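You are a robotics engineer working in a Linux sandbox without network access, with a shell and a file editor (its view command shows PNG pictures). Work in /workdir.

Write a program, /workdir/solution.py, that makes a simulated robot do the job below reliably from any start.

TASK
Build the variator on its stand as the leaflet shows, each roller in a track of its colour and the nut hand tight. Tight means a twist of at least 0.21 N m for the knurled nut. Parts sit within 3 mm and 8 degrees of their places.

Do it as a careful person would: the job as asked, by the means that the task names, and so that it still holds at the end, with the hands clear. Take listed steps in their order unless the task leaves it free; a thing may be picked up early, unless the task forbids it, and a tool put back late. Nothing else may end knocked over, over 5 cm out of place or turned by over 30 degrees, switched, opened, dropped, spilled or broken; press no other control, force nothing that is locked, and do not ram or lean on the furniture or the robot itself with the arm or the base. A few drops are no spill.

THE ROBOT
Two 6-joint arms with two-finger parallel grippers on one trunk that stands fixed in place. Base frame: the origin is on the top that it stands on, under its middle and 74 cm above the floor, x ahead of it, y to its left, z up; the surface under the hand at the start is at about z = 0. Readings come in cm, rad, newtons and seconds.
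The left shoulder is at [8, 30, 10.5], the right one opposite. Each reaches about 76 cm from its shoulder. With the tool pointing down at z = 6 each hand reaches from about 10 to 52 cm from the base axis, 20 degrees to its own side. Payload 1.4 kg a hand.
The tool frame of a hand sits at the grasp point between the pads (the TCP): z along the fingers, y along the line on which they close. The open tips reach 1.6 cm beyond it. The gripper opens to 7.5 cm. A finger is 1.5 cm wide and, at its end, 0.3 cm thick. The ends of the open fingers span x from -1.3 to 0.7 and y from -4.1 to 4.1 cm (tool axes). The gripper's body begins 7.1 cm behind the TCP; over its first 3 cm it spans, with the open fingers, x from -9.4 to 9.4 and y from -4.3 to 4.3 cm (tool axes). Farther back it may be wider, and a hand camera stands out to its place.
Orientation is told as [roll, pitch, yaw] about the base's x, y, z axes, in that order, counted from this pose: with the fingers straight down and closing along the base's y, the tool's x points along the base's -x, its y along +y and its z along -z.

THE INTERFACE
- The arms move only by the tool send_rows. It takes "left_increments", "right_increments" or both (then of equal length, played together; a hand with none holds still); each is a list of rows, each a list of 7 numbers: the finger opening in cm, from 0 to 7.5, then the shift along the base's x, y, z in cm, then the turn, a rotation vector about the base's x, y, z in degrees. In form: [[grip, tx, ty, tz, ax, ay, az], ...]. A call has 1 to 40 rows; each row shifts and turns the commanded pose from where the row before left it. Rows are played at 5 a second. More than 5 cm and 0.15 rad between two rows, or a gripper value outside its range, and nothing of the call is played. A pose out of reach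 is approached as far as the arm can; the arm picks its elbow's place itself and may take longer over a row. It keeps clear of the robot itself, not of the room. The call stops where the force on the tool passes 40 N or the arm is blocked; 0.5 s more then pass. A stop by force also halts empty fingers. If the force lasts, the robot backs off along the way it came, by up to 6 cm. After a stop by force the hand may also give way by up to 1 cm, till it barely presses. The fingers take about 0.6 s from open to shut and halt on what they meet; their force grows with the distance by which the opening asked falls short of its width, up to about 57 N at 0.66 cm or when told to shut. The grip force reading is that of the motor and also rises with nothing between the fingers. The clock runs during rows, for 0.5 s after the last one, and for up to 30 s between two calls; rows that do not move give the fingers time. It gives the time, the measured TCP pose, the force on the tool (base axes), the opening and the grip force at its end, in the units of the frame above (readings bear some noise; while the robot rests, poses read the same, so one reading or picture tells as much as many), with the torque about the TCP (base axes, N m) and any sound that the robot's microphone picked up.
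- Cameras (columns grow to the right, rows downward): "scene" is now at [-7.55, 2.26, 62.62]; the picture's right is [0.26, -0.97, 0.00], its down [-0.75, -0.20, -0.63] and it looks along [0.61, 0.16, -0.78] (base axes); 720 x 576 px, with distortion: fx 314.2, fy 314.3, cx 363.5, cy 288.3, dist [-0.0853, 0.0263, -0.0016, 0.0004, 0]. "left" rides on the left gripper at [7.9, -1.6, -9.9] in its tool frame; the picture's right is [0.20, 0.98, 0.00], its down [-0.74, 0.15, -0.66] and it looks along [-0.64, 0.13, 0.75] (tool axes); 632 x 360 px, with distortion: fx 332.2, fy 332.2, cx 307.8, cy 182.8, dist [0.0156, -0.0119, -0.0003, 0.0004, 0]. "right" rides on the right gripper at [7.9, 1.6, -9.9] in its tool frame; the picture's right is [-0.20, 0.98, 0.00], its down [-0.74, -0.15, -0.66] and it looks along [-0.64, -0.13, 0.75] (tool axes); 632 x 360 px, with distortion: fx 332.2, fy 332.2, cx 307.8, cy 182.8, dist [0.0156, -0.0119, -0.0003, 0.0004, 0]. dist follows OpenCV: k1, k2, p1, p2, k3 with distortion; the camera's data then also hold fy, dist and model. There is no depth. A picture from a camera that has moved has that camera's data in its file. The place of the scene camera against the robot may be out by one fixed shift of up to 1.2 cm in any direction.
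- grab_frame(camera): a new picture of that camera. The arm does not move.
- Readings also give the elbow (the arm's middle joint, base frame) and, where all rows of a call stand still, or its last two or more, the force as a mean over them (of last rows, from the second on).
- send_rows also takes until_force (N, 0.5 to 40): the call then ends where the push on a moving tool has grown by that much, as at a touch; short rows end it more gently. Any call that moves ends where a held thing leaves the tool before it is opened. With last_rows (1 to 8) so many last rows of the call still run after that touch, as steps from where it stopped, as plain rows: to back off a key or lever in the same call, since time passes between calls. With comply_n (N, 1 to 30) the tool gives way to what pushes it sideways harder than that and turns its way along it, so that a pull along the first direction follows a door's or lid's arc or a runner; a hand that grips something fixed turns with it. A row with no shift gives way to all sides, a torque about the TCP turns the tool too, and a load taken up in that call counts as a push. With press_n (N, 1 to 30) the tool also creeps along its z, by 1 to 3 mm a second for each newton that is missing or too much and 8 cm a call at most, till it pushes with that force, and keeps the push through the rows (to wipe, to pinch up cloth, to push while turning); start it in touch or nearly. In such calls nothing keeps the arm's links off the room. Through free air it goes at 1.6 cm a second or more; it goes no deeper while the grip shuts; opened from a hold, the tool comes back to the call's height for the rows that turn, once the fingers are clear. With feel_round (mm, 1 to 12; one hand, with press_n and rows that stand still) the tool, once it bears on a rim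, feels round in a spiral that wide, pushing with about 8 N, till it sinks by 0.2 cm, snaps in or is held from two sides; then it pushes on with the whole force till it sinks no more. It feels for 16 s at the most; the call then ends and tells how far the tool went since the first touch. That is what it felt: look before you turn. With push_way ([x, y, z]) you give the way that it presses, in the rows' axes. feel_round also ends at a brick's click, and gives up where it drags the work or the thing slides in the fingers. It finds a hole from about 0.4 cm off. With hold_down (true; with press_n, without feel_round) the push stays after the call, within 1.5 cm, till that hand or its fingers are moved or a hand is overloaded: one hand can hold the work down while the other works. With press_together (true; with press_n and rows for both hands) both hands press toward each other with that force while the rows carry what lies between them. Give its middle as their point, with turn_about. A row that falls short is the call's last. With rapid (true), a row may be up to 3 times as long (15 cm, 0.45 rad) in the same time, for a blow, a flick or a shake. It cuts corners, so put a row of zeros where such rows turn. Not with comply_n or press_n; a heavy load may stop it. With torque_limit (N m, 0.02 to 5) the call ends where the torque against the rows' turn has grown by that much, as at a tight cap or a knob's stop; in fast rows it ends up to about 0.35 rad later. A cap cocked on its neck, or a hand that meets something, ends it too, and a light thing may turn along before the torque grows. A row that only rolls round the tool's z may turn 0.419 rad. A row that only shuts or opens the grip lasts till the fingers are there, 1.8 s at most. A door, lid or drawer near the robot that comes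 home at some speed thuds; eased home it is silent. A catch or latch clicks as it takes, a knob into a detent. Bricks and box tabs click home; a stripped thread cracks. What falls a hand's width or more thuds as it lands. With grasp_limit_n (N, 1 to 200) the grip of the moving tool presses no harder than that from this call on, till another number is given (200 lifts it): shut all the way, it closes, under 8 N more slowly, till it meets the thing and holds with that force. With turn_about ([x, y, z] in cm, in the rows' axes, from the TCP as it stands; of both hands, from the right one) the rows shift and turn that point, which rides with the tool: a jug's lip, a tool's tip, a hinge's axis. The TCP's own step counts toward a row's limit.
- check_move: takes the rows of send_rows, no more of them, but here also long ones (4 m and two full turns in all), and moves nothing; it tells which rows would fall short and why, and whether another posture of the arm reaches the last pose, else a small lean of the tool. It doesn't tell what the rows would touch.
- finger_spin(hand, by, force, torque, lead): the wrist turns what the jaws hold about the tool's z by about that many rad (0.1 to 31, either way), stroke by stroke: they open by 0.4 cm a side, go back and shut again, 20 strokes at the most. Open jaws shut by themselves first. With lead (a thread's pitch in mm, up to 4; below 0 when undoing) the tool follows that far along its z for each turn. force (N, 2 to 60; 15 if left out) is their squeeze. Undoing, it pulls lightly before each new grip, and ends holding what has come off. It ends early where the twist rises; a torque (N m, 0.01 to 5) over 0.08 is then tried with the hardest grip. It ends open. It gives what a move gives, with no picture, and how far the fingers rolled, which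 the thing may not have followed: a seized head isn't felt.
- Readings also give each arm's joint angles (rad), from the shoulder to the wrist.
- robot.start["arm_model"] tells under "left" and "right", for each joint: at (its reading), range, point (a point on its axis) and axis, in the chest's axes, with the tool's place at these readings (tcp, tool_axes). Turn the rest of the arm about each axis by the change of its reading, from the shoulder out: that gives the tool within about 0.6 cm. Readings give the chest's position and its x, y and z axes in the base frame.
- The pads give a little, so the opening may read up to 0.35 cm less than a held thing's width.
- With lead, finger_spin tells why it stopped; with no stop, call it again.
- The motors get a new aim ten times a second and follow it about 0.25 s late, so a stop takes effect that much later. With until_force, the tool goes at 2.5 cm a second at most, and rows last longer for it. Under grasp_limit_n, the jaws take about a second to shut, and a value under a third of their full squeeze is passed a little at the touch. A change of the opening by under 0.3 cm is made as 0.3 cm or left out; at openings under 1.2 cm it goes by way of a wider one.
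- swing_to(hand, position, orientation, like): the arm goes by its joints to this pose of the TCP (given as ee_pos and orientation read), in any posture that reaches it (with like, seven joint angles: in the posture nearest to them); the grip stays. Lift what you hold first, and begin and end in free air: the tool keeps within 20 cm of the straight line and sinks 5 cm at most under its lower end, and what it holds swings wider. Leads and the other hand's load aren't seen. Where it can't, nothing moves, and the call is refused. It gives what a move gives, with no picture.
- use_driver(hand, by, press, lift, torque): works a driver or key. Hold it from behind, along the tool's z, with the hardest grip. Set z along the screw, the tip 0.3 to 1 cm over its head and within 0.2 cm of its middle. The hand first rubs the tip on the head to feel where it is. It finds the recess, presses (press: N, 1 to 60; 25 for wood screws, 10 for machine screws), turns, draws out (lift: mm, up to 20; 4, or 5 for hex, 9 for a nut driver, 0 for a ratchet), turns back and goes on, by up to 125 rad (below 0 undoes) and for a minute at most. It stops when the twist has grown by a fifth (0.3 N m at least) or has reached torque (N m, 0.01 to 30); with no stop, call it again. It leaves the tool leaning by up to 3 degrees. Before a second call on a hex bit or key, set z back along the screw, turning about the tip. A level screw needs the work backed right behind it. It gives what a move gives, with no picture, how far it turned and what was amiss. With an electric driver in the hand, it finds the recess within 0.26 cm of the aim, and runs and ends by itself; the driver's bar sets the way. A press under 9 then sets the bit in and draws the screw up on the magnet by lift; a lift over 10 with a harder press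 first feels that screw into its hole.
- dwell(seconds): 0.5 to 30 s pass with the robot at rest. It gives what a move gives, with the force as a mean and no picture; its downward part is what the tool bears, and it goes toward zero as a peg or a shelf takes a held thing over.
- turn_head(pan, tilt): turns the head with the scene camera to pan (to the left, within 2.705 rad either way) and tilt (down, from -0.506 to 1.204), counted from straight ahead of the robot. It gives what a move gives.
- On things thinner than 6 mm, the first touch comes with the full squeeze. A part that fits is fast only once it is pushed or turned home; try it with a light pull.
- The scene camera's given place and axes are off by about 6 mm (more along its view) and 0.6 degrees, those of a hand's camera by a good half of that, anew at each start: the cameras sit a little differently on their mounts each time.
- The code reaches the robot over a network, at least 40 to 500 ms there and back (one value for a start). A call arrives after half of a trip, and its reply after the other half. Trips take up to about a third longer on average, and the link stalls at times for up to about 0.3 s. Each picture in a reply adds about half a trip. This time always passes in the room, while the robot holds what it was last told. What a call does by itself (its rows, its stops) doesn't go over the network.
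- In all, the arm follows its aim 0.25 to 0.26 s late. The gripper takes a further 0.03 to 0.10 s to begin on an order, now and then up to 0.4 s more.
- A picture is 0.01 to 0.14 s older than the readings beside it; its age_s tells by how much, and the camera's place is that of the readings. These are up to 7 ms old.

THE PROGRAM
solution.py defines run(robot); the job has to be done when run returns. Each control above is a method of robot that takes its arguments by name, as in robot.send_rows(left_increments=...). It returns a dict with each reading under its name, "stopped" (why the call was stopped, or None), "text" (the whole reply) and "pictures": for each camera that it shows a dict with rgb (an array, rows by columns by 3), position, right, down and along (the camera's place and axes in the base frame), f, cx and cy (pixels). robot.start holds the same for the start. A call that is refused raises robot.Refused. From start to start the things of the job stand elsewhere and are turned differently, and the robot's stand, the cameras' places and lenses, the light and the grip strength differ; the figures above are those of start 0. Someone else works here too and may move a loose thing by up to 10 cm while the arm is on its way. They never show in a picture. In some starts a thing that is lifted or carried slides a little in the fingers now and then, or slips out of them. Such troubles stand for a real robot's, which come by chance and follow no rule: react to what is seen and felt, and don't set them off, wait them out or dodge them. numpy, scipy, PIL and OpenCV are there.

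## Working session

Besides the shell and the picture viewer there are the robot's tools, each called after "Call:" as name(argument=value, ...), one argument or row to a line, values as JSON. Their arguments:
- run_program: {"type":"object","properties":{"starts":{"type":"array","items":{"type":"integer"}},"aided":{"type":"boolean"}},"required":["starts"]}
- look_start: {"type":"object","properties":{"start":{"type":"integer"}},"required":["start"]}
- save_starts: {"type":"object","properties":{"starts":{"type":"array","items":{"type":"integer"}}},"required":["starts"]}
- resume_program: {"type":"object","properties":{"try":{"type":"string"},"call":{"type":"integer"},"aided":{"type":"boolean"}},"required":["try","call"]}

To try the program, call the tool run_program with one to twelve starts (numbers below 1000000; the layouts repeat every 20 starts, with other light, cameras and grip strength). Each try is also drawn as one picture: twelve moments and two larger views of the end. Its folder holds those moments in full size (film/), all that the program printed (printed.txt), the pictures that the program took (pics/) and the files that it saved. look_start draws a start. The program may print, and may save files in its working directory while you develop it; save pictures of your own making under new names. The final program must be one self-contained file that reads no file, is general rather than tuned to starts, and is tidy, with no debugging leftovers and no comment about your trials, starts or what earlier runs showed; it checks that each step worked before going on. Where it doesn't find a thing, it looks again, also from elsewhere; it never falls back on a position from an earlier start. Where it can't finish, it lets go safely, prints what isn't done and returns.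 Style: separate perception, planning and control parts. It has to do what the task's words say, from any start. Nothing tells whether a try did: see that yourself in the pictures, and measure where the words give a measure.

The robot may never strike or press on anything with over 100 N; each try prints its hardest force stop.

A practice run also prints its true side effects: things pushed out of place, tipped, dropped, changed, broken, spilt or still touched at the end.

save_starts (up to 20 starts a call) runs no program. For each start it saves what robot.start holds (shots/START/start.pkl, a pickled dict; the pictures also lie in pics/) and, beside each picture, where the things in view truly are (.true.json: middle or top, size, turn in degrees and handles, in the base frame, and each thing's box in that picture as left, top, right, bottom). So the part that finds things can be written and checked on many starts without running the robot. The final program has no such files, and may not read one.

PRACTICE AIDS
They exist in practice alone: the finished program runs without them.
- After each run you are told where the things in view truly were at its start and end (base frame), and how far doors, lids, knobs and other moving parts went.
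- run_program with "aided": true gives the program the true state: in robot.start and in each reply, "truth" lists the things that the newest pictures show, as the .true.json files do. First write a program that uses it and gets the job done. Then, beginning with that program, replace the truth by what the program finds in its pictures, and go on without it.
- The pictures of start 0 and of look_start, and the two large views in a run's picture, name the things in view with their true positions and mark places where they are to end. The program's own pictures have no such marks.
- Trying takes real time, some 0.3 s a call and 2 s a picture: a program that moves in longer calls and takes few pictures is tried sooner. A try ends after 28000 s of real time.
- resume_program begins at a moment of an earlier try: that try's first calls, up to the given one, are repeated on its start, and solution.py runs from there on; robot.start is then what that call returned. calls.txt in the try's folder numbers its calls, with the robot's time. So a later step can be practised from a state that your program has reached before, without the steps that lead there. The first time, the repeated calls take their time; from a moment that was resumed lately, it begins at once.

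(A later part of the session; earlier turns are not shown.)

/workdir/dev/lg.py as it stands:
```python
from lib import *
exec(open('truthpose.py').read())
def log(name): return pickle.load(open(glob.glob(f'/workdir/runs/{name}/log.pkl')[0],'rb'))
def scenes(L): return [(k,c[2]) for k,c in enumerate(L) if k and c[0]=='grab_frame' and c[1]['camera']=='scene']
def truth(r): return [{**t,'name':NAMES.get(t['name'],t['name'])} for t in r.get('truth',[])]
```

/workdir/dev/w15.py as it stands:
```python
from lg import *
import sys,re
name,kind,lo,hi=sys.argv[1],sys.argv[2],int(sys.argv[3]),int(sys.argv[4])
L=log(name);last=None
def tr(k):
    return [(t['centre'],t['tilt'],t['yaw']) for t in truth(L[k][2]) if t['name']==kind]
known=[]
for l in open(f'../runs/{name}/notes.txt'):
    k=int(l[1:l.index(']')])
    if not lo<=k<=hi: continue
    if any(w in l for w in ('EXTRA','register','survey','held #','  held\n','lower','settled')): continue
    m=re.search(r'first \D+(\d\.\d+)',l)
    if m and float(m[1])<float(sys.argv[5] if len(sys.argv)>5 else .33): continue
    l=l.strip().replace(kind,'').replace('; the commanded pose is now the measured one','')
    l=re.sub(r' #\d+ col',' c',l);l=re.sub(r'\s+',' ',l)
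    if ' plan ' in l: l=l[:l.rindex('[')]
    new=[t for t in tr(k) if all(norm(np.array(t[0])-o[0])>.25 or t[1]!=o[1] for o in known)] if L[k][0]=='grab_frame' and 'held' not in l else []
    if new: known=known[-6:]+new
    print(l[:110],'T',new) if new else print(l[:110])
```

```bash
cd /workdir/dev && python w15.py 021_start79 "slide piece" 330 470 0.46 | grep -v "first\|twice 0.[0-3].* c [01].[0-9][0-9]$\|held fits\|at grip" | cut -c1-170 | head -30; echo; python w15.py 021_start71 "ramp plate" 290 440 0.4 | cut -c1-150 | head -50
```

```text
[337] confirm 0.6 [-0.01 0.04 0. 1.39 0.03 0.82] 4.21 c 1.00 T [([33.5, -24.6, 1.7], 0, -42.0), ([28.2, -18.4, 1.7], 0, 124.0), ([25.5, 1.1, 7.4], 0, 113.0)]
[343] twice 0.66 [ 33.95 -24.7 1.83] 0.0 -41.97 c 1.00
[343] plan right 0 1.61 lean [8. 7.67] [31.84 -3.26 6.58] 
[345] hover 0.65 [-0.04 -0.04 -0.07 -1.5 -0.26 -1.34] c 1.00
[348] shut 1.79 [ 0.05 0.04 0.03 -0.2 0.31 -0.12]
[377] confirm 0.62 [-0.02 -0. -0. 0.23 -0.39 0.09] 4.13 c 1.00 T [([31.1, -3.3, 7.4], 0, -7.0)]
[385] twice 0.48 [ 20.24 -28.07 0.82] 14.31 -5.35 c 1.00
[385] plan right None 4.94 lean [16.66 28. ] [ 15.03 -14. 0.03] 
[387] hover 0.5 [-0.14 0.39 -0. 0.15 0.82 -0.04] c 1.00
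[392] shut 0.0 [-0.28 0.16 -0.03 0.06 0.48 0.19]
[392] SETBACK the fingers missed the 
[407] twice 0.41 [27.6 -2.65 7.87] 90.0 168.69 c 0.79
[409] SETBACK no hand can take the as it lies
[421] twice 0.41 [27.59 -2.53 7.7 ] 90.0 -5.09 c 1.00
[425] twice 0.63 [ 28.68 -18.49 1.71] 0.0 124.74 c 1.00
[425] plan right 0 1.63 lean [8. 8.29] [25.05 -5.88 6.59] 
[427] hover 0.66 [-0.13 0.01 -0.01 -1.34 0.54 -0.87] c 1.00
[430] shut 1.78 [0.07 0.04 0.1 0.09 0.03 0.11]
[447] confirm 0.58 [0.02 0.03 0.01 0.16 0.12 0.15] 4.12 c 1.00 T [([24.5, -6.0, 7.4], 0, -127.0)]
[449] confirm 0.58 [ 0.01 0.03 0. 1.15 0.06 -0.24] 4.19 c 1.00
[451] confirm 0.63 [-0.05 -0.04 -0. 0.22 -0.47 -0.3 ] 4.11 c 1.00
[453] confirm 0.61 [ 0.04 0. 0.01 -0.09 0.05 0.91] 4.13 c 1.00
[459] twice nut 0.64 [ 21.09 -31.12 1.75] 0.0 -1.49 c 1.00
[459] plan nut right 5 1.57 lean [8. 8.29] [27.62 -2.63 8.31] 
[461] hover 0.61 [-0.14 -0.05 -0.01 -0.27 -0.23 -0. ] c 1.00
[464] shut 3.06 [ 0.04 0.05 -0.11 0.08 0.2 0.08]

[290] confirm 0.57 [ 0.21 0.1 -0. 0.46 0.22 -0.45] 2.67 c 1.00 T [([17.6, 24.6, 2.2], 0, -83.0)]
[292] confirm 0.49 [ 0.04 0.08 -0. 0.39 -0.3 0.48] 2.88 c 1.00
[294] confirm 0.5 [-0.07 -0.05 -0. 0.12 0.05 1.23] 2.81 c 1.00
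[296] confirm 0.47 [ 0.09 0.29 0. -0.06 -0.43 -2.47] 2.6 c 1.00
[298] confirm 0.52 [-0.03 -0. -0. -0.11 0.08 0.15] 2.92 c 1.00
[302] first 0.64 [17.56 25.56 2.36] 0.56 c 1.00
[304] twice 0.65 [17.54 25.5 2.28] 0.0 68.41 c 1.00
[304] plan right 2 3.06 lean [36. 35.97] [22.68 -8.25 5.51] 
[307] hover 0.29 [ 0.73 -0.19 0.1 0.25 -0.07 -0.03] c 0.80
[307] SETBACK the is not where it was
[316] first 0.64 [17.53 25.58 2.41] 0.72 c 1.00
[318] twice 0.65 [17.52 25.49 2.25] 0.0 68.22 c 1.00
[318] plan right 2 3.07 lean [36. 36.11] [22.71 -8.42 5.49] 
[321] hover 0.27 [ 0.54 0.17 -0.01 1.41 0.03 0.34] c 0.82
[321] SETBACK the is not where it was
[330] first 0.65 [17.54 25.58 2.41] 0.86 c 1.00
[332] twice 0.65 [17.53 25.51 2.28] 0.0 68.34 c 1.00
[332] plan right 2 3.07 lean [36. 35.99] [22.71 -8.43 5.49] 
[335] hover 0.58 [ 0.77 -0.26 0.43 0.59 0.3 -0.44] c 0.91
[338] at grip [ 0.06 -0.05 -0.16 0.1 0.03 -0.13]
[339] shut 2.69 [ 0.1 -0.01 -0.18 0.23 -0.04 -0.12]
[341] held fits 0.46 0.46 [ 0.15 0.04 -0.09 -0.08 -0.08 0.1 ] [ 0.15 0.04 -0.09 -0.06 -0.1 0.1 ]
[343] held fits 0.49 0.49 [ 0.01 -0.01 0.03 0.44 0.43 0.4 ] [ 0.01 -0.01 0.03 0.49 0.41 0.48]
[345] held fits 0.46 0.46 [ 0. -0. -0.01 -0.06 0.06 -0.11] [ 0. -0. -0.01 -0.07 0.05 -0.13]
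[349] held fits 0.49 0.49 [ 0.02 -0. -0.03 -0.14 0.74 0.12] [ 0.01 -0. -0.02 -0.13 0.71 0.13]
[355] held fits 0.53 0.44 [ 0.02 -0. -0.02 0.14 2.53 0.36] [ 0.1 0.02 -0.09 0.11 -0.72 -0.45]
[364] held fits 0.57 0.46 [ 0.02 -0. -0.02 0.2 2.3 0.02] [ 0.16 0. -0.1 0.08 -0.11 -0.23]
[374] held fits 0.53 0.47 [ 0.04 0.02 -0.09 -0.16 2.36 0.37] [ 0.11 0.02 -0.12 -0.15 -1. -0.82]
[378] held fits 0.51 0.51 [ 0.03 0.02 -0.04 -0.13 0.21 0.02] [ 0.03 0.02 -0.05 -0.11 0.31 -0.06]
[387] held fits 0.49 0.45 [ 0. 0.01 0.01 -0.07 2.15 -0.15] [ 0.13 -0.01 -0.02 0.11 -0.14 -0.56]
[395] held fits 0.21 0.39 [ 0.12 0.01 -0.02 0.14 1.21 0.03] [ 0.59 0.01 -0.26 0.35 7.4 -0.3 ]
[403] SETBACK the does not go in
[419] first 0.65 [35.07 21.78 2.23] 0.91 c 1.00 T [([35.1, 20.5, 2.2], 0, -152.0)]
[421] twice 0.66 [35.09 21.72 2.15] 0.0 -1.31 c 1.00
[421] plan left 2 1.07 lean [8. 8.03] [22.72 -8.4 5.48] 
[423] hover 0.55 [-0.14 -0.03 0.05 0.48 0.19 -0.11] c 1.00
[425] at grip [-0.01 0. 0.16 0. 0.12 0.08]
[426] shut 2.69 [ 0.02 0.01 0.09 -0.06 0.03 0.14]
[428] held fits 0.57 0.57 [ 0.05 -0.01 0.02 -0.29 0.1 0.19] [ 0.05 -0.01 0.02 -0.3 0.09 0.19]
[430] held fits 0.58 0.58 [ 0.02 0.01 -0.03 -0.21 -0.09 0.05] [ 0.02 0.01 -0.03 -0.23 -0.06 0.02]
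[432] held fits 0.6 0.6 [ 0.01 -0.01 -0.02 -0.01 0.04 0.06] [ 0.02 -0.01 -0.04 0.07 0.05 0.07]
```

```bash
cd /workdir/dev; ls; wc -l src/*; cat src/b_shapes.py
```

```text
base0.py
build.py
calls.py
dump_held.py
e1.py
e2.py
e3.py
ed.py
f1.py
f2.py
f3.py
f4.py
f5.py
g1.py
g2.py
g3.py
g4.py
harness.py
hd.py
k2.py
k3.py
k4.py
kin1.py
lg.py
lib.py
models0.py
mont.py
p1.py
p2.py
p3.py
p4.py
p5.py
replay.py
src
src_v1
src_v2
src_v3
src_v4
src_v5
sv.py
t1.py
t2.py
t3.py
t4.py
t5.py
t6.py
t7.py
t8.py
truthpose.py
u1.py
u2.py
u3.py
u4.py
u5.py
u6.py
u7.py
u8.py
u9.py
vis0.py
w1.py
w10.py
w11.py
w12.py
w13.py
w14.py
w15.py
w2.py
w3.py
w4.py
w5.py
w6.py
w7.py
w8.py
w9.py
x_fric.py
x_nut.py
x_self.py
x_survey.py
   115 src/a_geometry.py
   304 src/b_shapes.py
   189 src/c_fitting.py
   104 src/d_sighting.py
   115 src/e_survey.py
   114 src/f_armmodel.py
   395 src/g_planning.py
   160 src/h_arm.py
   291 src/i_cell.py
   306 src/j_job.py
  2093 total


# ======================================================================================
# Shapes of the parts and of the gripper
# ======================================================================================

SKIN = 0.03  # solids are this much smaller than their edges, which so stay in sight


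def arc(radius, z, spacing, start=0.0, end=2 * pi):
    """Points and tangents along a level arc."""
    count = max(2, round(radius * (end - start) / spacing))
    a = start + (np.arange(count) + 0.5) / count * (end - start)
    return np.c_[radius * np.cos(a), radius * np.sin(a), z + 0 * a, -np.sin(a), np.cos(a), 0 * a]


def chain(corners, spacing):
    """Points and tangents along straight edges."""
    rows = []
    corners = np.array(corners, float)
    for a, b in zip(corners, corners[1:]):
        count = max(1, round(norm(b - a) / spacing))
        rows += [np.r_[a + (k + 0.5) / count * (b - a), (b - a) / norm(b - a)] for k in range(count)]
    return np.array(rows)


def mirrored(*edges):
    edges = np.vstack(edges)
    return np.vstack([edges, edges * [1, -1, 1, 1, -1, 1]])


def placed(pose, edges):
    return np.c_[apply(pose, edges[:, :3]), edges[:, 3:] @ pose[:3, :3].T]


def repeated(edges, count, start=0.0):
    return np.vstack([placed(spin(start + a), edges) for a in angles(count)])


def sector(points, count, start=0.0):
    """Distance along and beside the nearest of `count` spokes."""
    x, y = points[..., 0], points[..., 1]
    a = wrap(np.arctan2(y, x) - start, 2 * pi / count)
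    radius = np.hypot(x, y)
    return radius * np.cos(a), np.abs(radius * np.sin(a))


def within(values, low, high):
    return (values > low + SKIN) & (values < high - SKIN)


def tube(points, inner, outer, bottom, top):
    radius = np.hypot(points[..., 0], points[..., 1])
    return within(radius, inner, outer) & within(points[..., 2], bottom, top)


@dataclass
class Colour:
    """Red against green and yellow against blue, as log ratios; lightness is counted from the mat's."""
    tint: tuple
    width: float
    darkest: float = -9.0
    lightest: float = 9.0

    def likeness(self, colours, shade=0.0):
        off = ((colours[..., :2] - np.float32(self.tint)) ** 2).sum(-1) / self.width ** 2
        beyond = np.clip(colours[..., 2], self.darkest - shade, self.lightest + shade) - colours[..., 2]
        return np.exp(-off / 2 - (beyond / 0.15) ** 2)


MAT, WOOD = Colour((-0.25, 0.03), 0.08), Colour((0.16, 0.37), 0.07)
RED, BLUE = Colour((0.85, 0.5), 0.25), Colour((-0.31, -0.7), 0.25)
BRASS, GOLD = Colour((0.12, 0.61), 0.09), Colour((0.25, 1.1), 0.22)
SLATE, STEEL = Colour((-0.04, -0.09), 0.06), Colour((0.02, 0.08), 0.1, lightest=0.4)
WHITE = Colour((0.03, 0.1), 0.1, darkest=0.25)


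class Shape:
    """A part as sharp edges, round walls (radius, bottom, top) and a test for its inside.

    These three are given with the round walls about z; `frame` turns them into the part's axes.
    The colour is looked for all over the part or, if its walls mirror what is around, at the points of `face`.
    """

    def __init__(self, colour, edges, walls, solid, frame=np.eye(4), face=None):
        self.colour, self.edges, self.walls, self.solid, self.frame = colour, np.vstack(edges), walls, solid, frame
        rings = [arc(radius, z, 0.3) for radius, bottom, top in walls for z in np.arange(top, bottom, -0.4)]
        self.cloud = apply(frame, np.vstack([self.edges] + rings)[:, :3])
        self.middle = np.array([0, 0, (self.cloud[:, 2].min() + self.cloud[:, 2].max()) / 2])
        self.half_height = np.ptp(self.cloud[:, 2]) / 2
        self.radius = norm(self.cloud - self.middle, axis=1).max()
        lattice = self.middle + self.radius * np.array(list(product(np.linspace(-1, 1, 20), repeat=3)))
        flesh = apply(frame, lattice[solid(lattice)] if face is None else face)
        self.flesh = flesh[::len(flesh) // 90 + 1]

    def outline(self, eye):
        """The edges together with the outlines of the round walls as seen from `eye`."""
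        eye = apply(self.frame.T, eye)
        rows = [self.edges]
        for (radius, bottom, top), side in product(self.walls, (1, -1)):
            a = heading(eye) + side * np.arccos(min(radius / (norm(eye[:2]) + 1e-9), 1))
            x, y = radius * np.cos(a), radius * np.sin(a)
            rows.append(chain([(x, y, bottom), (x, y, top)], 0.2))
        return placed(self.frame, np.vstack(rows))

    def hides(self, points, eye):
        """Which of the points lie behind this shape."""
        ways = eye - points
        ways /= norm(ways, axis=1)[:, None]
        nearest = np.einsum("ij,ij->i", self.middle - points, ways)
        half = self.radius ** 2 - norm(self.middle - points, axis=1) ** 2 + nearest ** 2
        met = np.flatnonzero(half > 0)
        first = np.maximum(nearest[met] - np.sqrt(half[met]), 0.15)
        along = first[:, None] + np.arange(0, 2 * self.radius, 0.09)
        hidden = np.zeros(len(points), bool)
        hidden[met] = self.solid(apply(self.frame.T, points[met, None] + along[..., None] * ways[met, None])).any(1)
        return hidden


def stand_shape():
    def solid(p):
        return (tube(p, -1, 7.5, 0, 1.7) | tube(p, -1, 7.1, 0, 2.14) | tube(p, -1, 1.83, 0, 3.0)
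                | tube(p, -1, 0.72, 0, 8.2) | tube(p, -1, 0.58, 0, 9.15))
    edges = [arc(7.5, 1.7, 0.55), arc(7.1, 2.14, 0.55), arc(1.83, 3.0, 0.25), arc(0.49, 9.25, 0.15)]
    return Shape(SLATE, edges, [(0.72, 3.1, 8.0), (0.61, 8.4, 9.1)], solid)


def bush_shape():
    edges = [arc(1.14, 4.0, 0.2), arc(0.78, 3.95, 0.2), arc(1.19, 0.03, 0.2)]
    return Shape(STEEL, edges, [(1.2, 0.1, 3.9)], lambda p: tube(p, 0.78, 1.19, 0, 3.95),
                 face=arc(0.98, 4.0, 0.3)[:, :3])


def pulley_shape():
    """Ribs at 0, 120 and 240 degrees; tracks at 30 degrees and every 60 from there."""
    def solid(p):
        along, beside = sector(p, 3)
        out, across = sector(p, 6, pi / 6)
        return (tube(p, 1.2, 5.62, 0.6, 1.04) | tube(p, 4.89, 5.2, 0.6, 3.44) | tube(p, 1.2, 1.7, 0, 2.76)
                | within(along, 4.05, 5.11) & within(beside, -1, 0.19) & within(p[..., 2], 1, 4.9)
                | within(out, 1.6, 4.9) & within(across, 0.8, 1.04) & within(p[..., 2], 1, 2.21)
                | within(out, 3.4, 4.9) & within(across, -1, 0.9) & within(p[..., 2], 1, out - 2.6))
    rib = mirrored(chain([(4.05, 0.19, 3.5), (4.05, 0.19, 4.9), (5.11, 0.19, 4.9), (5.11, 0.19, 3.5)], 0.28))
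    track = mirrored(chain([(2.1, 0.8, 2.21), (4.6, 0.8, 2.21)], 0.4),
                     chain([(2.1, 1.04, 2.21), (4.6, 1.04, 2.21)], 0.4),
                     chain([(4.12, 0, 1.66), (4.12, 0.75, 1.66)], 0.4),
                     chain([(4.87, 0, 2.43), (4.87, 0.75, 2.43)], 0.4))
    edges = [arc(5.64, 1.04, 0.6), arc(5.2, 3.44, 0.45), arc(4.89, 3.44, 0.45), arc(1.7, 2.76, 0.3),
             arc(1.2, 2.76, 0.3), repeated(rib, 3), repeated(track, 6, pi / 6)]
    return Shape(STEEL, edges, [], solid)


def plate_shape():
    """Notches at 0, 120 and 240 degrees, each in a level land between the sloping ramps."""
    def solid(p):
        along, beside = sector(p, 3)
        ramp = np.interp(np.hypot(along, beside), [1.8, 4.65], [1.6, 0.34])
        top = np.maximum(ramp, 1.6 - 2.2 * np.maximum(beside - 1.05, 0))
        notch = (along > 3.44) & (beside < 0.7)
        return tube(p, 0.735, 1.38, 1.4, 2.6) | tube(p, 0.735, 4.58, top - 0.35, top) & ~notch
    notch = mirrored(chain([(3.48, 0, 1.61), (3.48, 0.66, 1.61), (4.55, 0.66, 1.61)], 0.17))
    rim = arc(4.65, 0.34, 0.25, 0.42, 2 * pi / 3 - 0.42)
    edges = [arc(1.38, 2.6, 0.22), arc(0.735, 2.55, 0.18), arc(1.38, 1.61, 0.28),
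             repeated(notch, 3), repeated(rim, 3)]
    return Shape(BRASS, edges, [(1.38, 1.75, 2.55)], solid)


def roller_shape(colour):
    """Its axis is y, and its origin its middle."""
    edges = [arc(r, z, 0.2) for r in (0.95, 0.73, 0.436) for z in (-0.75, 0.75)]
    return Shape(colour, edges, [(1.0, -0.65, 0.65)], lambda p: tube(p, -1, 0.97, -0.75, 0.75), turn(pi / 2, 0, 0))


def slide_shape():
    """A head on a narrower stem; the slot opens toward +x."""
    def solid(p):
        x, y, z = p[..., 0], np.abs(p[..., 1]), p[..., 2]
        body = within(y, -1, 0.64) & within(z, 0, 1.5) | within(y, -1, 0.95) & within(z, 0.62, 1.5)
        return within(x, -0.6, 0.6) & body & ~((y < 0.232 + SKIN) & (x > -0.175 - SKIN))
    edges = [chain([(-0.6, 0, z), (-0.6, y, z), (0.6, y, z), (0.6, 0.232, z), (-0.175, 0.232, z),
                    (-0.175, 0, z)], 0.18) for y, z in ((0.95, 1.5), (0.64, 0))]
    edges += [chain([(x, 0.95, 1.5), (x, 0.95, 0.62), (x, 0.64, 0.62), (x, 0.64, 0)], 0.18) for x in (-0.6, 0.6)]
    edges += [chain([(-0.6, 0.95, 0.62), (0.6, 0.95, 0.62)], 0.18), chain([(0.6, 0.232, 0), (0.6, 0.232, 1.5)], 0.18)]
    return Shape(WHITE, [mirrored(*edges)], [], solid)


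def nut_shape():
    edges = [arc(1.53, 1.5, 0.22), arc(0.62, 1.47, 0.16), arc(1.55, 0.3, 0.22)]
    return Shape(GOLD, edges, [(1.58, 0.4, 1.4)], lambda p: tube(p, 0.62, 1.55, 0.3, 1.47))


STAND, BUSH, PULLEY, PLATE = stand_shape(), bush_shape(), pulley_shape(), plate_shape()
ROLLERS = RED_ROLLER, BLUE_ROLLER = roller_shape(RED), roller_shape(BLUE)
SLIDE, NUT = slide_shape(), nut_shape()


class Assembly:
    """The stand and the parts on it as one shape; `pieces` are (shape, pose in the stand's frame)."""

    middle = np.array([0.0, 0.0, 5.0])

    def __init__(self, pieces):
        self.pieces = pieces
        self.cloud = np.vstack([apply(pose, shape.cloud) for shape, pose in pieces])

    def outline(self, eye):
        return np.vstack([placed(pose, shape.outline(apply(inv(pose), eye))) for shape, pose in self.pieces])

    def overlap(self, shape, pose):
        """The share of the shape at this pose that would be inside the assembly."""
        points = apply(pose, shape.flesh)
        return np.any([piece.solid(apply(inv(place @ piece.frame), points)) for piece, place in self.pieces], 0).mean()

    def hides(self, points, eye):
        hidden = np.zeros(len(points), bool)
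        for shape, pose in self.pieces[::-1]:
            hidden[~hidden] = shape.hides(apply(inv(pose), points[~hidden]), apply(inv(pose), eye))
        return hidden


FINGERTIP = np.array([0, 0, 1.55])
FINGER_BACK = [(0.55, 0.01, 1.5), (0.55, 0.28, 1.5), (0.56, 0.75, -1.2), (0.56, 2.38, -5.08)]
FINGER_BLADE = [(0.55, 0.01, 1.5), (-0.58, 0.03, 1.55), (-1.83, 0.03, 0.12), (-3.23, 0.13, -1.4), (-5.2, 0.26, -3.6)]
# Sections through a finger: z, the far x (the near one is 0.58), the inner and the outer y.
FINGER_SECTIONS = [(1.55, -0.6, 0, 0.28), (-1.2, -3.1, 0.1, 0.75), (-5.1, -6.7, 0.3, 2.4), (-7.1, -8.6, 0.3, 2.7)]
PALM = np.array([*product((-9.4, 9.4), (-4.4, 4.4), (-7.1, -16)), *product([11.5], (-3.5, 3.5), (-9.5, -13))])


class Gripper:
    """The fingers at one opening and the body behind them, as convex pieces in the tool frame."""

    middle = np.zeros(3)

    def __init__(self, opening):
        self.opening = opening
        rings = [np.array([(x, y + opening / 2, z) for x in (far, 0.58) for y in (inner, outer)])
                 for z, far, inner, outer in FINGER_SECTIONS]
        self.pieces = [np.vstack(pair) * [1, side, 1] for pair in zip(rings, rings[1:]) for side in (1, -1)] + [PALM]
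        self.corners = np.vstack(self.pieces)

    @cached_property
    def faces(self):
        return [np.unique(ConvexHull(piece).equations.round(4), axis=0) for piece in self.pieces]

    def clearance(self, points):
        """Roughly the least distance to the points; below 0 where one is inside."""
        return min(((points @ f[:, :3].T + f[:, 3]).max(1).min(initial=9) for f in self.faces))

    def hides(self, points, eye, margin=0.06):
        hidden = np.zeros(len(points), bool)
        ways = eye - points
        points = points + 0.25 * ways / norm(ways, axis=1)[:, None]
        for faces in self.faces[:-1]:
            here = points @ faces[:, :3].T + faces[:, 3] - margin
            there = faces[:, :3] @ eye + faces[:, 3] - margin
            cut = here / (here - there + 1e-12)
            enter = np.where(here > 0, np.where(there > 0, 2, cut), 0).max(1)
            hidden |= enter < np.where(there > 0, cut, 1).min(1)
        return hidden

    def outline(self, eye):
        rows = []
        for side in (1, -1):
            edges = [chain(FINGER_BACK[:2], 0.09), chain(FINGER_BACK[1:], 0.2)]
            if self.opening / 2 - side * eye[1] > 0.6:
                edges.append(chain(FINGER_BLADE, 0.28))
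            rows.append((np.vstack(edges) + [0, self.opening / 2, 0, 0, 0, 0]) * [1, side, 1, 1, side, 1])
        return np.vstack(rows)


@dataclass(eq=False)
class Kind:
    """How a kind of part may lie about and how it is held. Upright, its z points up."""
    name: str
    shape: Shape
    width: float  # between the fingers
    floor: float  # the height on the part down to which the fingers reach
    headings: np.ndarray  # of the gripper in the part's frame; at 0 it closes along y
    attitudes: list  # the ways in which it may be found lying


def tilted(tilts, count):
    return [spin(a) @ turn(0, radians(tilt), 0) @ spin(-a) for tilt in tilts for a in angles(count)]


def attitudes(rests, yaws):
    return [spin(a) @ rest for rest in rests for a in yaws]


LEVEL = [np.eye(4)]
ON_EACH_FACE = LEVEL + tilted([90], 4) + [turn(pi, 0, 0)]
ON_TREAD_OR_END = attitudes(LEVEL, angles(12, pi)) + [turn(pi / 2, 0, 0)]
COCKED = attitudes([turn(radians(tilt), 0, 0) for tilt in (22, 45)], angles(24))  # a roller on a track's wall
KINDS = {kind.name: kind for kind in (
    Kind("bush", BUSH, 2.4, 2.6, angles(12), LEVEL + tilted([90], 24)),
    Kind("pulley", PULLEY, 3.4, 2.05, angles(6) + pi / 3,
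         [t @ spin(a) for t in LEVEL + tilted([7], 6) + tilted([14], 10) for a in angles(12, 2 * pi / 3)]),
    Kind("red roller", RED_ROLLER, 1.5, 0.25, angles(2), ON_TREAD_OR_END),
    Kind("blue roller", BLUE_ROLLER, 1.5, 0.25, angles(2), ON_TREAD_OR_END),
    Kind("ramp plate", PLATE, 2.76, 1.75, angles(12),
         [t @ spin(a) for t in LEVEL + tilted([9], 8) for a in angles(12, 2 * pi / 3)]),
    Kind("slide piece", SLIDE, 1.9, 0.75, angles(2), attitudes(ON_EACH_FACE, angles(24))),
    Kind("nut", NUT, 3.2, 0.45, angles(12), LEVEL + tilted([15, 30, 45], 10) + tilted([90], 24)),
)}
```

```bash
cd /workdir/dev; cat src/i_cell.py
```

```text
# ======================================================================================
# Control: both arms among the things on the table
# ======================================================================================

PARKED = np.array([0.0, -0.6, 2.1, -0.2, pi / 2, 0.0])  # joints: out of the way and out of the scene picture


def is_parked(arm):
    return np.abs(arm.joints - PARKED).max() < 0.1


class Cell:
    """The arms, and what is known of the things around them."""

    def __init__(self, robot):
        self.robot = robot
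        self.arms = {side: Arm(robot, side) for side in SIDES}
        self.models = {side: arm.model for side, arm in self.arms.items()}
        self.assembly, self.stand = Assembly([(STAND, np.eye(4))]), None
        self.table = None  # the newest view from afar
        self.fixed = POSTS
        self.loose = []  # leads to the parts that are still to be fitted

    def around(self, but=None):
        """The surroundings, less any loose part that is near the place `but`."""
        loose = [lead.cloud for lead in self.loose if but is None or norm((lead.place - but)[:2]) > 3.2]
        exact = np.zeros((0, 3)) if self.stand is None else apply(self.stand, self.assembly.cloud)
        return Surroundings(exact, np.vstack([self.fixed] + loose))

    def spots(self, kind):
        return spread_out(self.table.free_spots(kind.shape.radius + 1.6), self.stand)

    def go_joints(self, arm, joints):
        arm.play(route(arm.model, arm.wanted, joints, max(arm.width, arm.order), arm.load, self.around()))

    def park(self, arm):
        if not is_parked(arm):
            self.go_joints(arm, PARKED)

    def go(self, arm, pose, over=False):
        """Brings the hand to the pose or, with `over`, to the cruising height above it."""
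        for other in self.arms.values():
            if other is not arm:
                self.park(other)
        joints, room = arm.model.solve(pose)
        if room[0] < -0.1:
            raise OutOfReach(f"the {arm.side} arm cannot reach that far")
        self.go_joints(arm, climb(arm.model, joints[0], arm.width, arm.load)[-1] if over else joints[0])

    def look(self, arm):
        picture = arm.look()
        picture.screens[self.assembly] = self.stand
        return picture

    def view(self, target, sight, rolls, arms=None):
        """A picture of the target from above by the nearest arm that can take it, or None."""
        arms = sorted(arms or self.arms.values(), key=lambda arm: norm(target - arm.model.base) + 8 * is_parked(arm))
        for arm, roll in product(arms, radians(rolls)):
            pose = viewpoint(arm.model, target, sight, self.around(), roll=roll)
            if pose is not None and not self._behind_shaft(target, (pose @ arm.mount)[:3, 3]):
                with suppress(OutOfReach):
                    arm.order = OPEN
                    self.go(arm, pose)
                    picture = self.look(arm)
                    picture.arm, picture.roll = arm, np.degrees(roll)
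                    return picture
        return None

    def _behind_shaft(self, target, eye):
        tip = apply(self.stand, 9 * UP)
        return norm((target - tip)[:2]) > 2 and off_segment(tip, target, eye) < 1.2


# ======================================================================================
# Control: looking for things
# ======================================================================================

HEAD_POSES = [(0.0, 1.1), (0.4, 1.0), (-0.4, 1.0)]
STAND_VIEWS = radians([(0, 10, 0), (-70, 5, -15), (-100, 28, 10), (0, 35, 0), (100, 28, -10), (70, 5, 15), (0, -8, 0)])
SWEEP = np.array([(x, side * y, BOARD_TOP)  # looks at these places cover the table
                  for x, y in ((11, 11), (9, 44), (22, 9), (20, 26), (21, 41), (20, 52), (36, 9), (36, 26), (36, 43))
                  for side in (1, -1)])
IN_VIEW = (-2.5, 0, 9.5)  # in the tool frame: well in the picture, and between the open fingers
CLEAR, DOUBTFUL = 0.46, 0.33  # scores of a sighting


class Lookout:
    """Takes the cameras to where they show what is needed."""

    def __init__(self, cell):
        self.cell = cell
        self.mistaken = []  # doubtful sightings that were followed up; none is followed twice
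        self.last_found, self.misses = np.zeros(3), 0
        self.top_roll = -45  # the assembly is searched from either side in turn

    def _scene(self):
        cell = self.cell
        for arm in cell.arms.values():
            cell.park(arm)
        cell.table = TopView(Picture(cell.robot.grab_frame(camera="scene")["pictures"]["scene"]))
        cell.fixed = np.vstack([POSTS, cell.table.fences()])
        cell.models["right"].wall = cell.table.wall()
        return cell.table

    def find_stand(self):
        for pan, tilt in HEAD_POSES:
            self.cell.robot.turn_head(pan=pan, tilt=tilt)
            self.cell.stand = self._scene().stand()
            if self.cell.stand is not None:
                return
        raise Trouble("the stand is not to be seen")

    def survey(self, wanted):
        """Looks over the table from afar; `wanted` tells how many parts of each kind are still loose."""
        cell = self.cell
        picture = self._scene().picture
        near, far = (sight_assembly(picture, cell.assembly, cell.stand, reach) for reach in (1, 12))
        note('survey', near.score, far.score, far.pose[:3, 3] - cell.stand[:3, 3])  # DEBUG
        if far.score > max(0.2, 1.3 * near.score) and norm(far.pose[:2, 3] - cell.stand[:2, 3]) > 1.2:
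            cell.stand = shift(*far.pose[:2, 3], 0) @ spin(heading(cell.stand[:3, 0]))
            self.register(cell.view(apply(cell.stand, 5 * UP), IN_VIEW, (0, 50, -50)), 2.5)
        picture.screens = {cell.assembly: cell.stand}
        cell.loose = [lead for kind, count in wanted.items() for lead in cell.table.leads(kind, cell.stand)[:count]]

    def calibrate(self, arm):
        """Learns the errors of the arm and its camera from views of the bare stand."""
        cell, stand = self.cell, self.cell.stand
        pictures, seen = [], {}

        def sight(picture, reach):
            fit = sight_stand(picture, stand, reach)
            note('stand', arm.side, fit.score, step_between(stand, fit.pose) * DEG, show=(picture, [(STAND, fit.pose)]))  # DEBUG
            seen.pop(picture, None)
            if fit.score > 0.3:
                seen[picture] = inv(picture.pose) @ fit.pose

        def learn():
            joints = np.array([picture.joints for picture in seen])
            return arm.model.calibrate(joints, arm.mount @ np.array(list(seen.values())), stand)

        for roll, lean, sway in STAND_VIEWS:
            pose = viewpoint(arm.model, apply(stand, 4 * UP), (-2.5, 0, 9), cell.around(),
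                             10.5 if seen else 12.5, roll, lean, sway)
            if pose is not None:
                with suppress(OutOfReach):
                    cell.go(arm, pose)
                    pictures.append(arm.look())
                    sight(pictures[-1], 3.5 if len(seen) < 2 else 1.6)
                if seen:
                    learn()
        if len(seen) < 4:
            raise Setback(f"the {arm.side} camera does not show the stand")
        mounts = [step_between(arm.read_mount, picture.read_mount) for picture in pictures]
        arm.read_mount = moved(arm.read_mount, np.mean(mounts, 0))
        arm.mount = sight_fingers(pictures, arm.mount)
        for picture in pictures:
            arm.place_picture(picture)
            sight(picture, 1.2)
        misses = learn()
        note('calibrated', len(seen), misses, np.degrees(arm.model.errors[:6]), arm.model.errors[12:15])  # DEBUG
        if (misses < 4).sum() < max(4, len(misses) - 1):
            raise Setback(f"the {arm.side} arm's views of the stand disagree")

    def register(self, picture, reach=0.6):
        """Takes the assembly to be where this picture shows it; it may have been pushed or turned."""
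        cell = self.cell
        if picture is None:
            raise Setback("no camera can be brought over the stand")
        fit = sight_assembly(picture, cell.assembly, cell.stand, reach)
        if fit.score < 0.4:
            other = sight_assembly(picture, cell.assembly, cell.stand, 2.5, radians(range(-56, 57, 8)))
            note('    wide register', fit.score, other.score)  # DEBUG
            fit = other if other.score > 1.15 * fit.score else fit
        note('    register', fit.score, step_between(cell.stand, fit.pose, cell.assembly.middle) * DEG)  # DEBUG
        if fit.score < (0.1 if norm((fit.pose - cell.stand)[:2, 3]) < 0.4 else 0.2):
            raise Setback("the assembly is not where it was")
        cell.stand = picture.screens[cell.assembly] = fit.pose

    def find(self, step, on_assembly):
        """The pose of a part for this step. `on_assembly` says that one may have been left there.

        What the scene picture suggests is looked at first, then the whole table, from where the last find was.
        """
        cell, kind = self.cell, step.kind
        top = np.r_[cell.stand[:2, 3], apply(step.seats[0], kind.shape.middle)[2] + 0.5]
        leads = [lead.place for lead in cell.table.leads(kind, cell.stand)[:8]]
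        places = SWEEP + apply(spin(2.4 * self.misses), [4.0 * bool(self.misses), 0, kind.shape.half_height])
        pose = self._search(kind, top, [([top, top] * on_assembly, DOUBTFUL),
                                        (leads + [top, top] * (not on_assembly), (CLEAR + DOUBTFUL) / 2),
                                        (sorted(places, key=lambda place: norm(place - self.last_found)), DOUBTFUL)])
        if pose is None:
            self.misses += 1
            raise Setback(f"no {kind.name} is to be seen")
        self.last_found = pose[:3, 3]
        return pose

    def _search(self, kind, top, stages):
        """A clear sighting ends the search; a doubtful one is taken if it is enough once its stage is through."""
        best, examined = Fit(None, 0.0), []
        for places, enough in stages:
            for place in places:
                if place is not top and any(norm((place - other)[:2]) < 2 for other in examined):
                    continue
                for fit in self._sightings(kind, place, place is top, examined):
                    if fit.score > CLEAR:
                        return fit.pose
                    if fit.score > best.score and all(norm(fit.pose[:3, 3] - at) > 2 for at in self.mistaken):
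                        best = fit
            if best.score > enough:
                self.mistaken.append(best.pose[:3, 3])
                return best.pose
        return None

    def _sightings(self, kind, place, on_top, examined):
        """Looks at the place and yields the loose parts that may lie around it, the likeliest first."""
        cell, shape = self.cell, kind.shape
        self.top_roll *= (-1) ** on_top
        picture = cell.view(place, IN_VIEW, (self.top_roll if on_top else -45) * np.array([1, -1, 0, 2, -2]))
        if picture is None:
            return
        if on_top:
            self.register(picture)
        view = TopView(picture, place[2] - shape.half_height, cell.table.uprights)
        near = [lead.place for lead in view.leads(kind, cell.stand) if norm(lead.place - place) < (8 if on_top else 13)]
        fitted = [apply(cell.stand @ pose, shape.middle) for other, pose in cell.assembly.pieces if other is shape]
        found = []
        for at, reach in [(place, 3.0)] + [(at, 1.8) for at in near[:5 + len(fitted) * on_top]]:
            known = fitted + [apply(fits[0].pose, shape.middle) for fits in found if fits[0].score > CLEAR]
            if all(norm(at - other) > 1.2 for other in known):
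                fits = sight_loose(picture, kind, at, reach, unit(at - picture.pose[:3, 3]) if on_top else None)
                if all(norm(apply(fits[0].pose, shape.middle) - other) > 1.2 for other in known):
                    found.append(fits)
        examined.extend(at for at in [place] + near[:5] if norm(at - place) < 6 and not on_top)
        for fits in sorted(found, key=lambda fits: -fits[0].score)[:3]:
            note('  first', kind.name, fits[0].score, apply(fits[0].pose, shape.middle), np.degrees(tilt_of(upright(kind, fits[0].pose))), show=(picture, [(shape, fits[0].pose)]))  # DEBUG
            if fits[0].score > DOUBTFUL:
                fit = self._look_again(picture, kind, fits)
                if cell.assembly.overlap(shape, inv(cell.stand) @ fit.pose) < 0.24:
                    yield fit

    def _look_again(self, first, kind, fits):
        """The part of which `first` gave these fits, as that picture and one from another side show it."""
        cell, shape = self.cell, kind.shape
        place = apply(fits[0].pose, shape.middle)
        rolls = sorted((-95, -45, 0, 45, 95), key=lambda roll: abs(abs(roll - first.roll) - 90))
        second = cell.view(place, IN_VIEW, [roll for roll in rolls if abs(roll - first.roll) > 30], [first.arm])
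        if second is None:
            return Fit(upright(kind, fits[0].pose), 0.85 * fits[0].score)
        if norm(place[:2] - cell.stand[:2, 3]) < 7:
            stand = cell.stand
            self.register(second)
            second.pose = stand @ inv(cell.stand) @ second.pose
            second.screens = {second.gripper: stand @ inv(cell.stand) @ second.tool, cell.assembly: stand}
            cell.stand = stand
        fit = sight_twice(first, second, kind, fits)
        note('  twice', kind.name, fit.score, apply(fit.pose, shape.middle), np.degrees(tilt_of(fit.pose)), np.degrees(heading(fit.pose[:3, 0])), show=(second, [(shape, fit.pose)]))  # DEBUG
        return Fit(fit.pose, min(fit.score, fits[0].score))

    def sight_seat(self, shape, seat):
        """The fit, in the stand's frame, of a part that should be at this seat but is not counted to the assembly."""
        cell = self.cell
        place = apply(cell.stand @ seat, shape.middle)
        picture = cell.view(place, (-1, 0, 7.5), (0, -45, 45))
        if picture is not None:
            picture.screens[shape] = cell.stand @ seat
        self.register(picture)
        fit = sight_again(picture, shape, cell.stand @ seat, spread(0.15, 0.03, 1.5, 3), 0.3)
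        pose = inv(cell.stand) @ fit.pose
        note('confirm', fit.score, step_between(seat, pose, shape.middle) * DEG, norm(pose[:2, 3]), show=(picture, [(shape, fit.pose), (cell.assembly, cell.stand)]))  # DEBUG
        return Fit(pose, fit.score)

    def confirm(self, step, seat):
        """The pose in the stand's frame of the part that was let go at this seat; it must be seen to sit there."""
        fit = self.sight_seat(step.kind.shape, seat)
        if fit.score < DOUBTFUL or step.seat_of(fit.pose) is None:
            raise Setback(f"the {step.kind.name} is not seen in its seat")
        return fit.pose

    def nut_height(self, arm, seat, expected):
        """How far over its seat the nut is, as seen between the open fingers."""
        picture = self.cell.look(arm)
        self.register(picture)
        seat = self.cell.stand @ seat
        fit = search([picture], NUT, [seat @ shift(0, 0, expected)], np.outer(np.arange(-1, 1.1, 0.1), UP), 0.1,
                     spread(0.03, 0.5, 1, 1))[0]
        note('  nut', fit.score, step_between(seat, fit.pose) * DEG, show=(picture, [(NUT, fit.pose)]))  # DEBUG
        if fit.score < 0.3:
            raise Setback("the nut is not on the shaft")
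        return max(step_between(seat, fit.pose)[2], 0.0)
```

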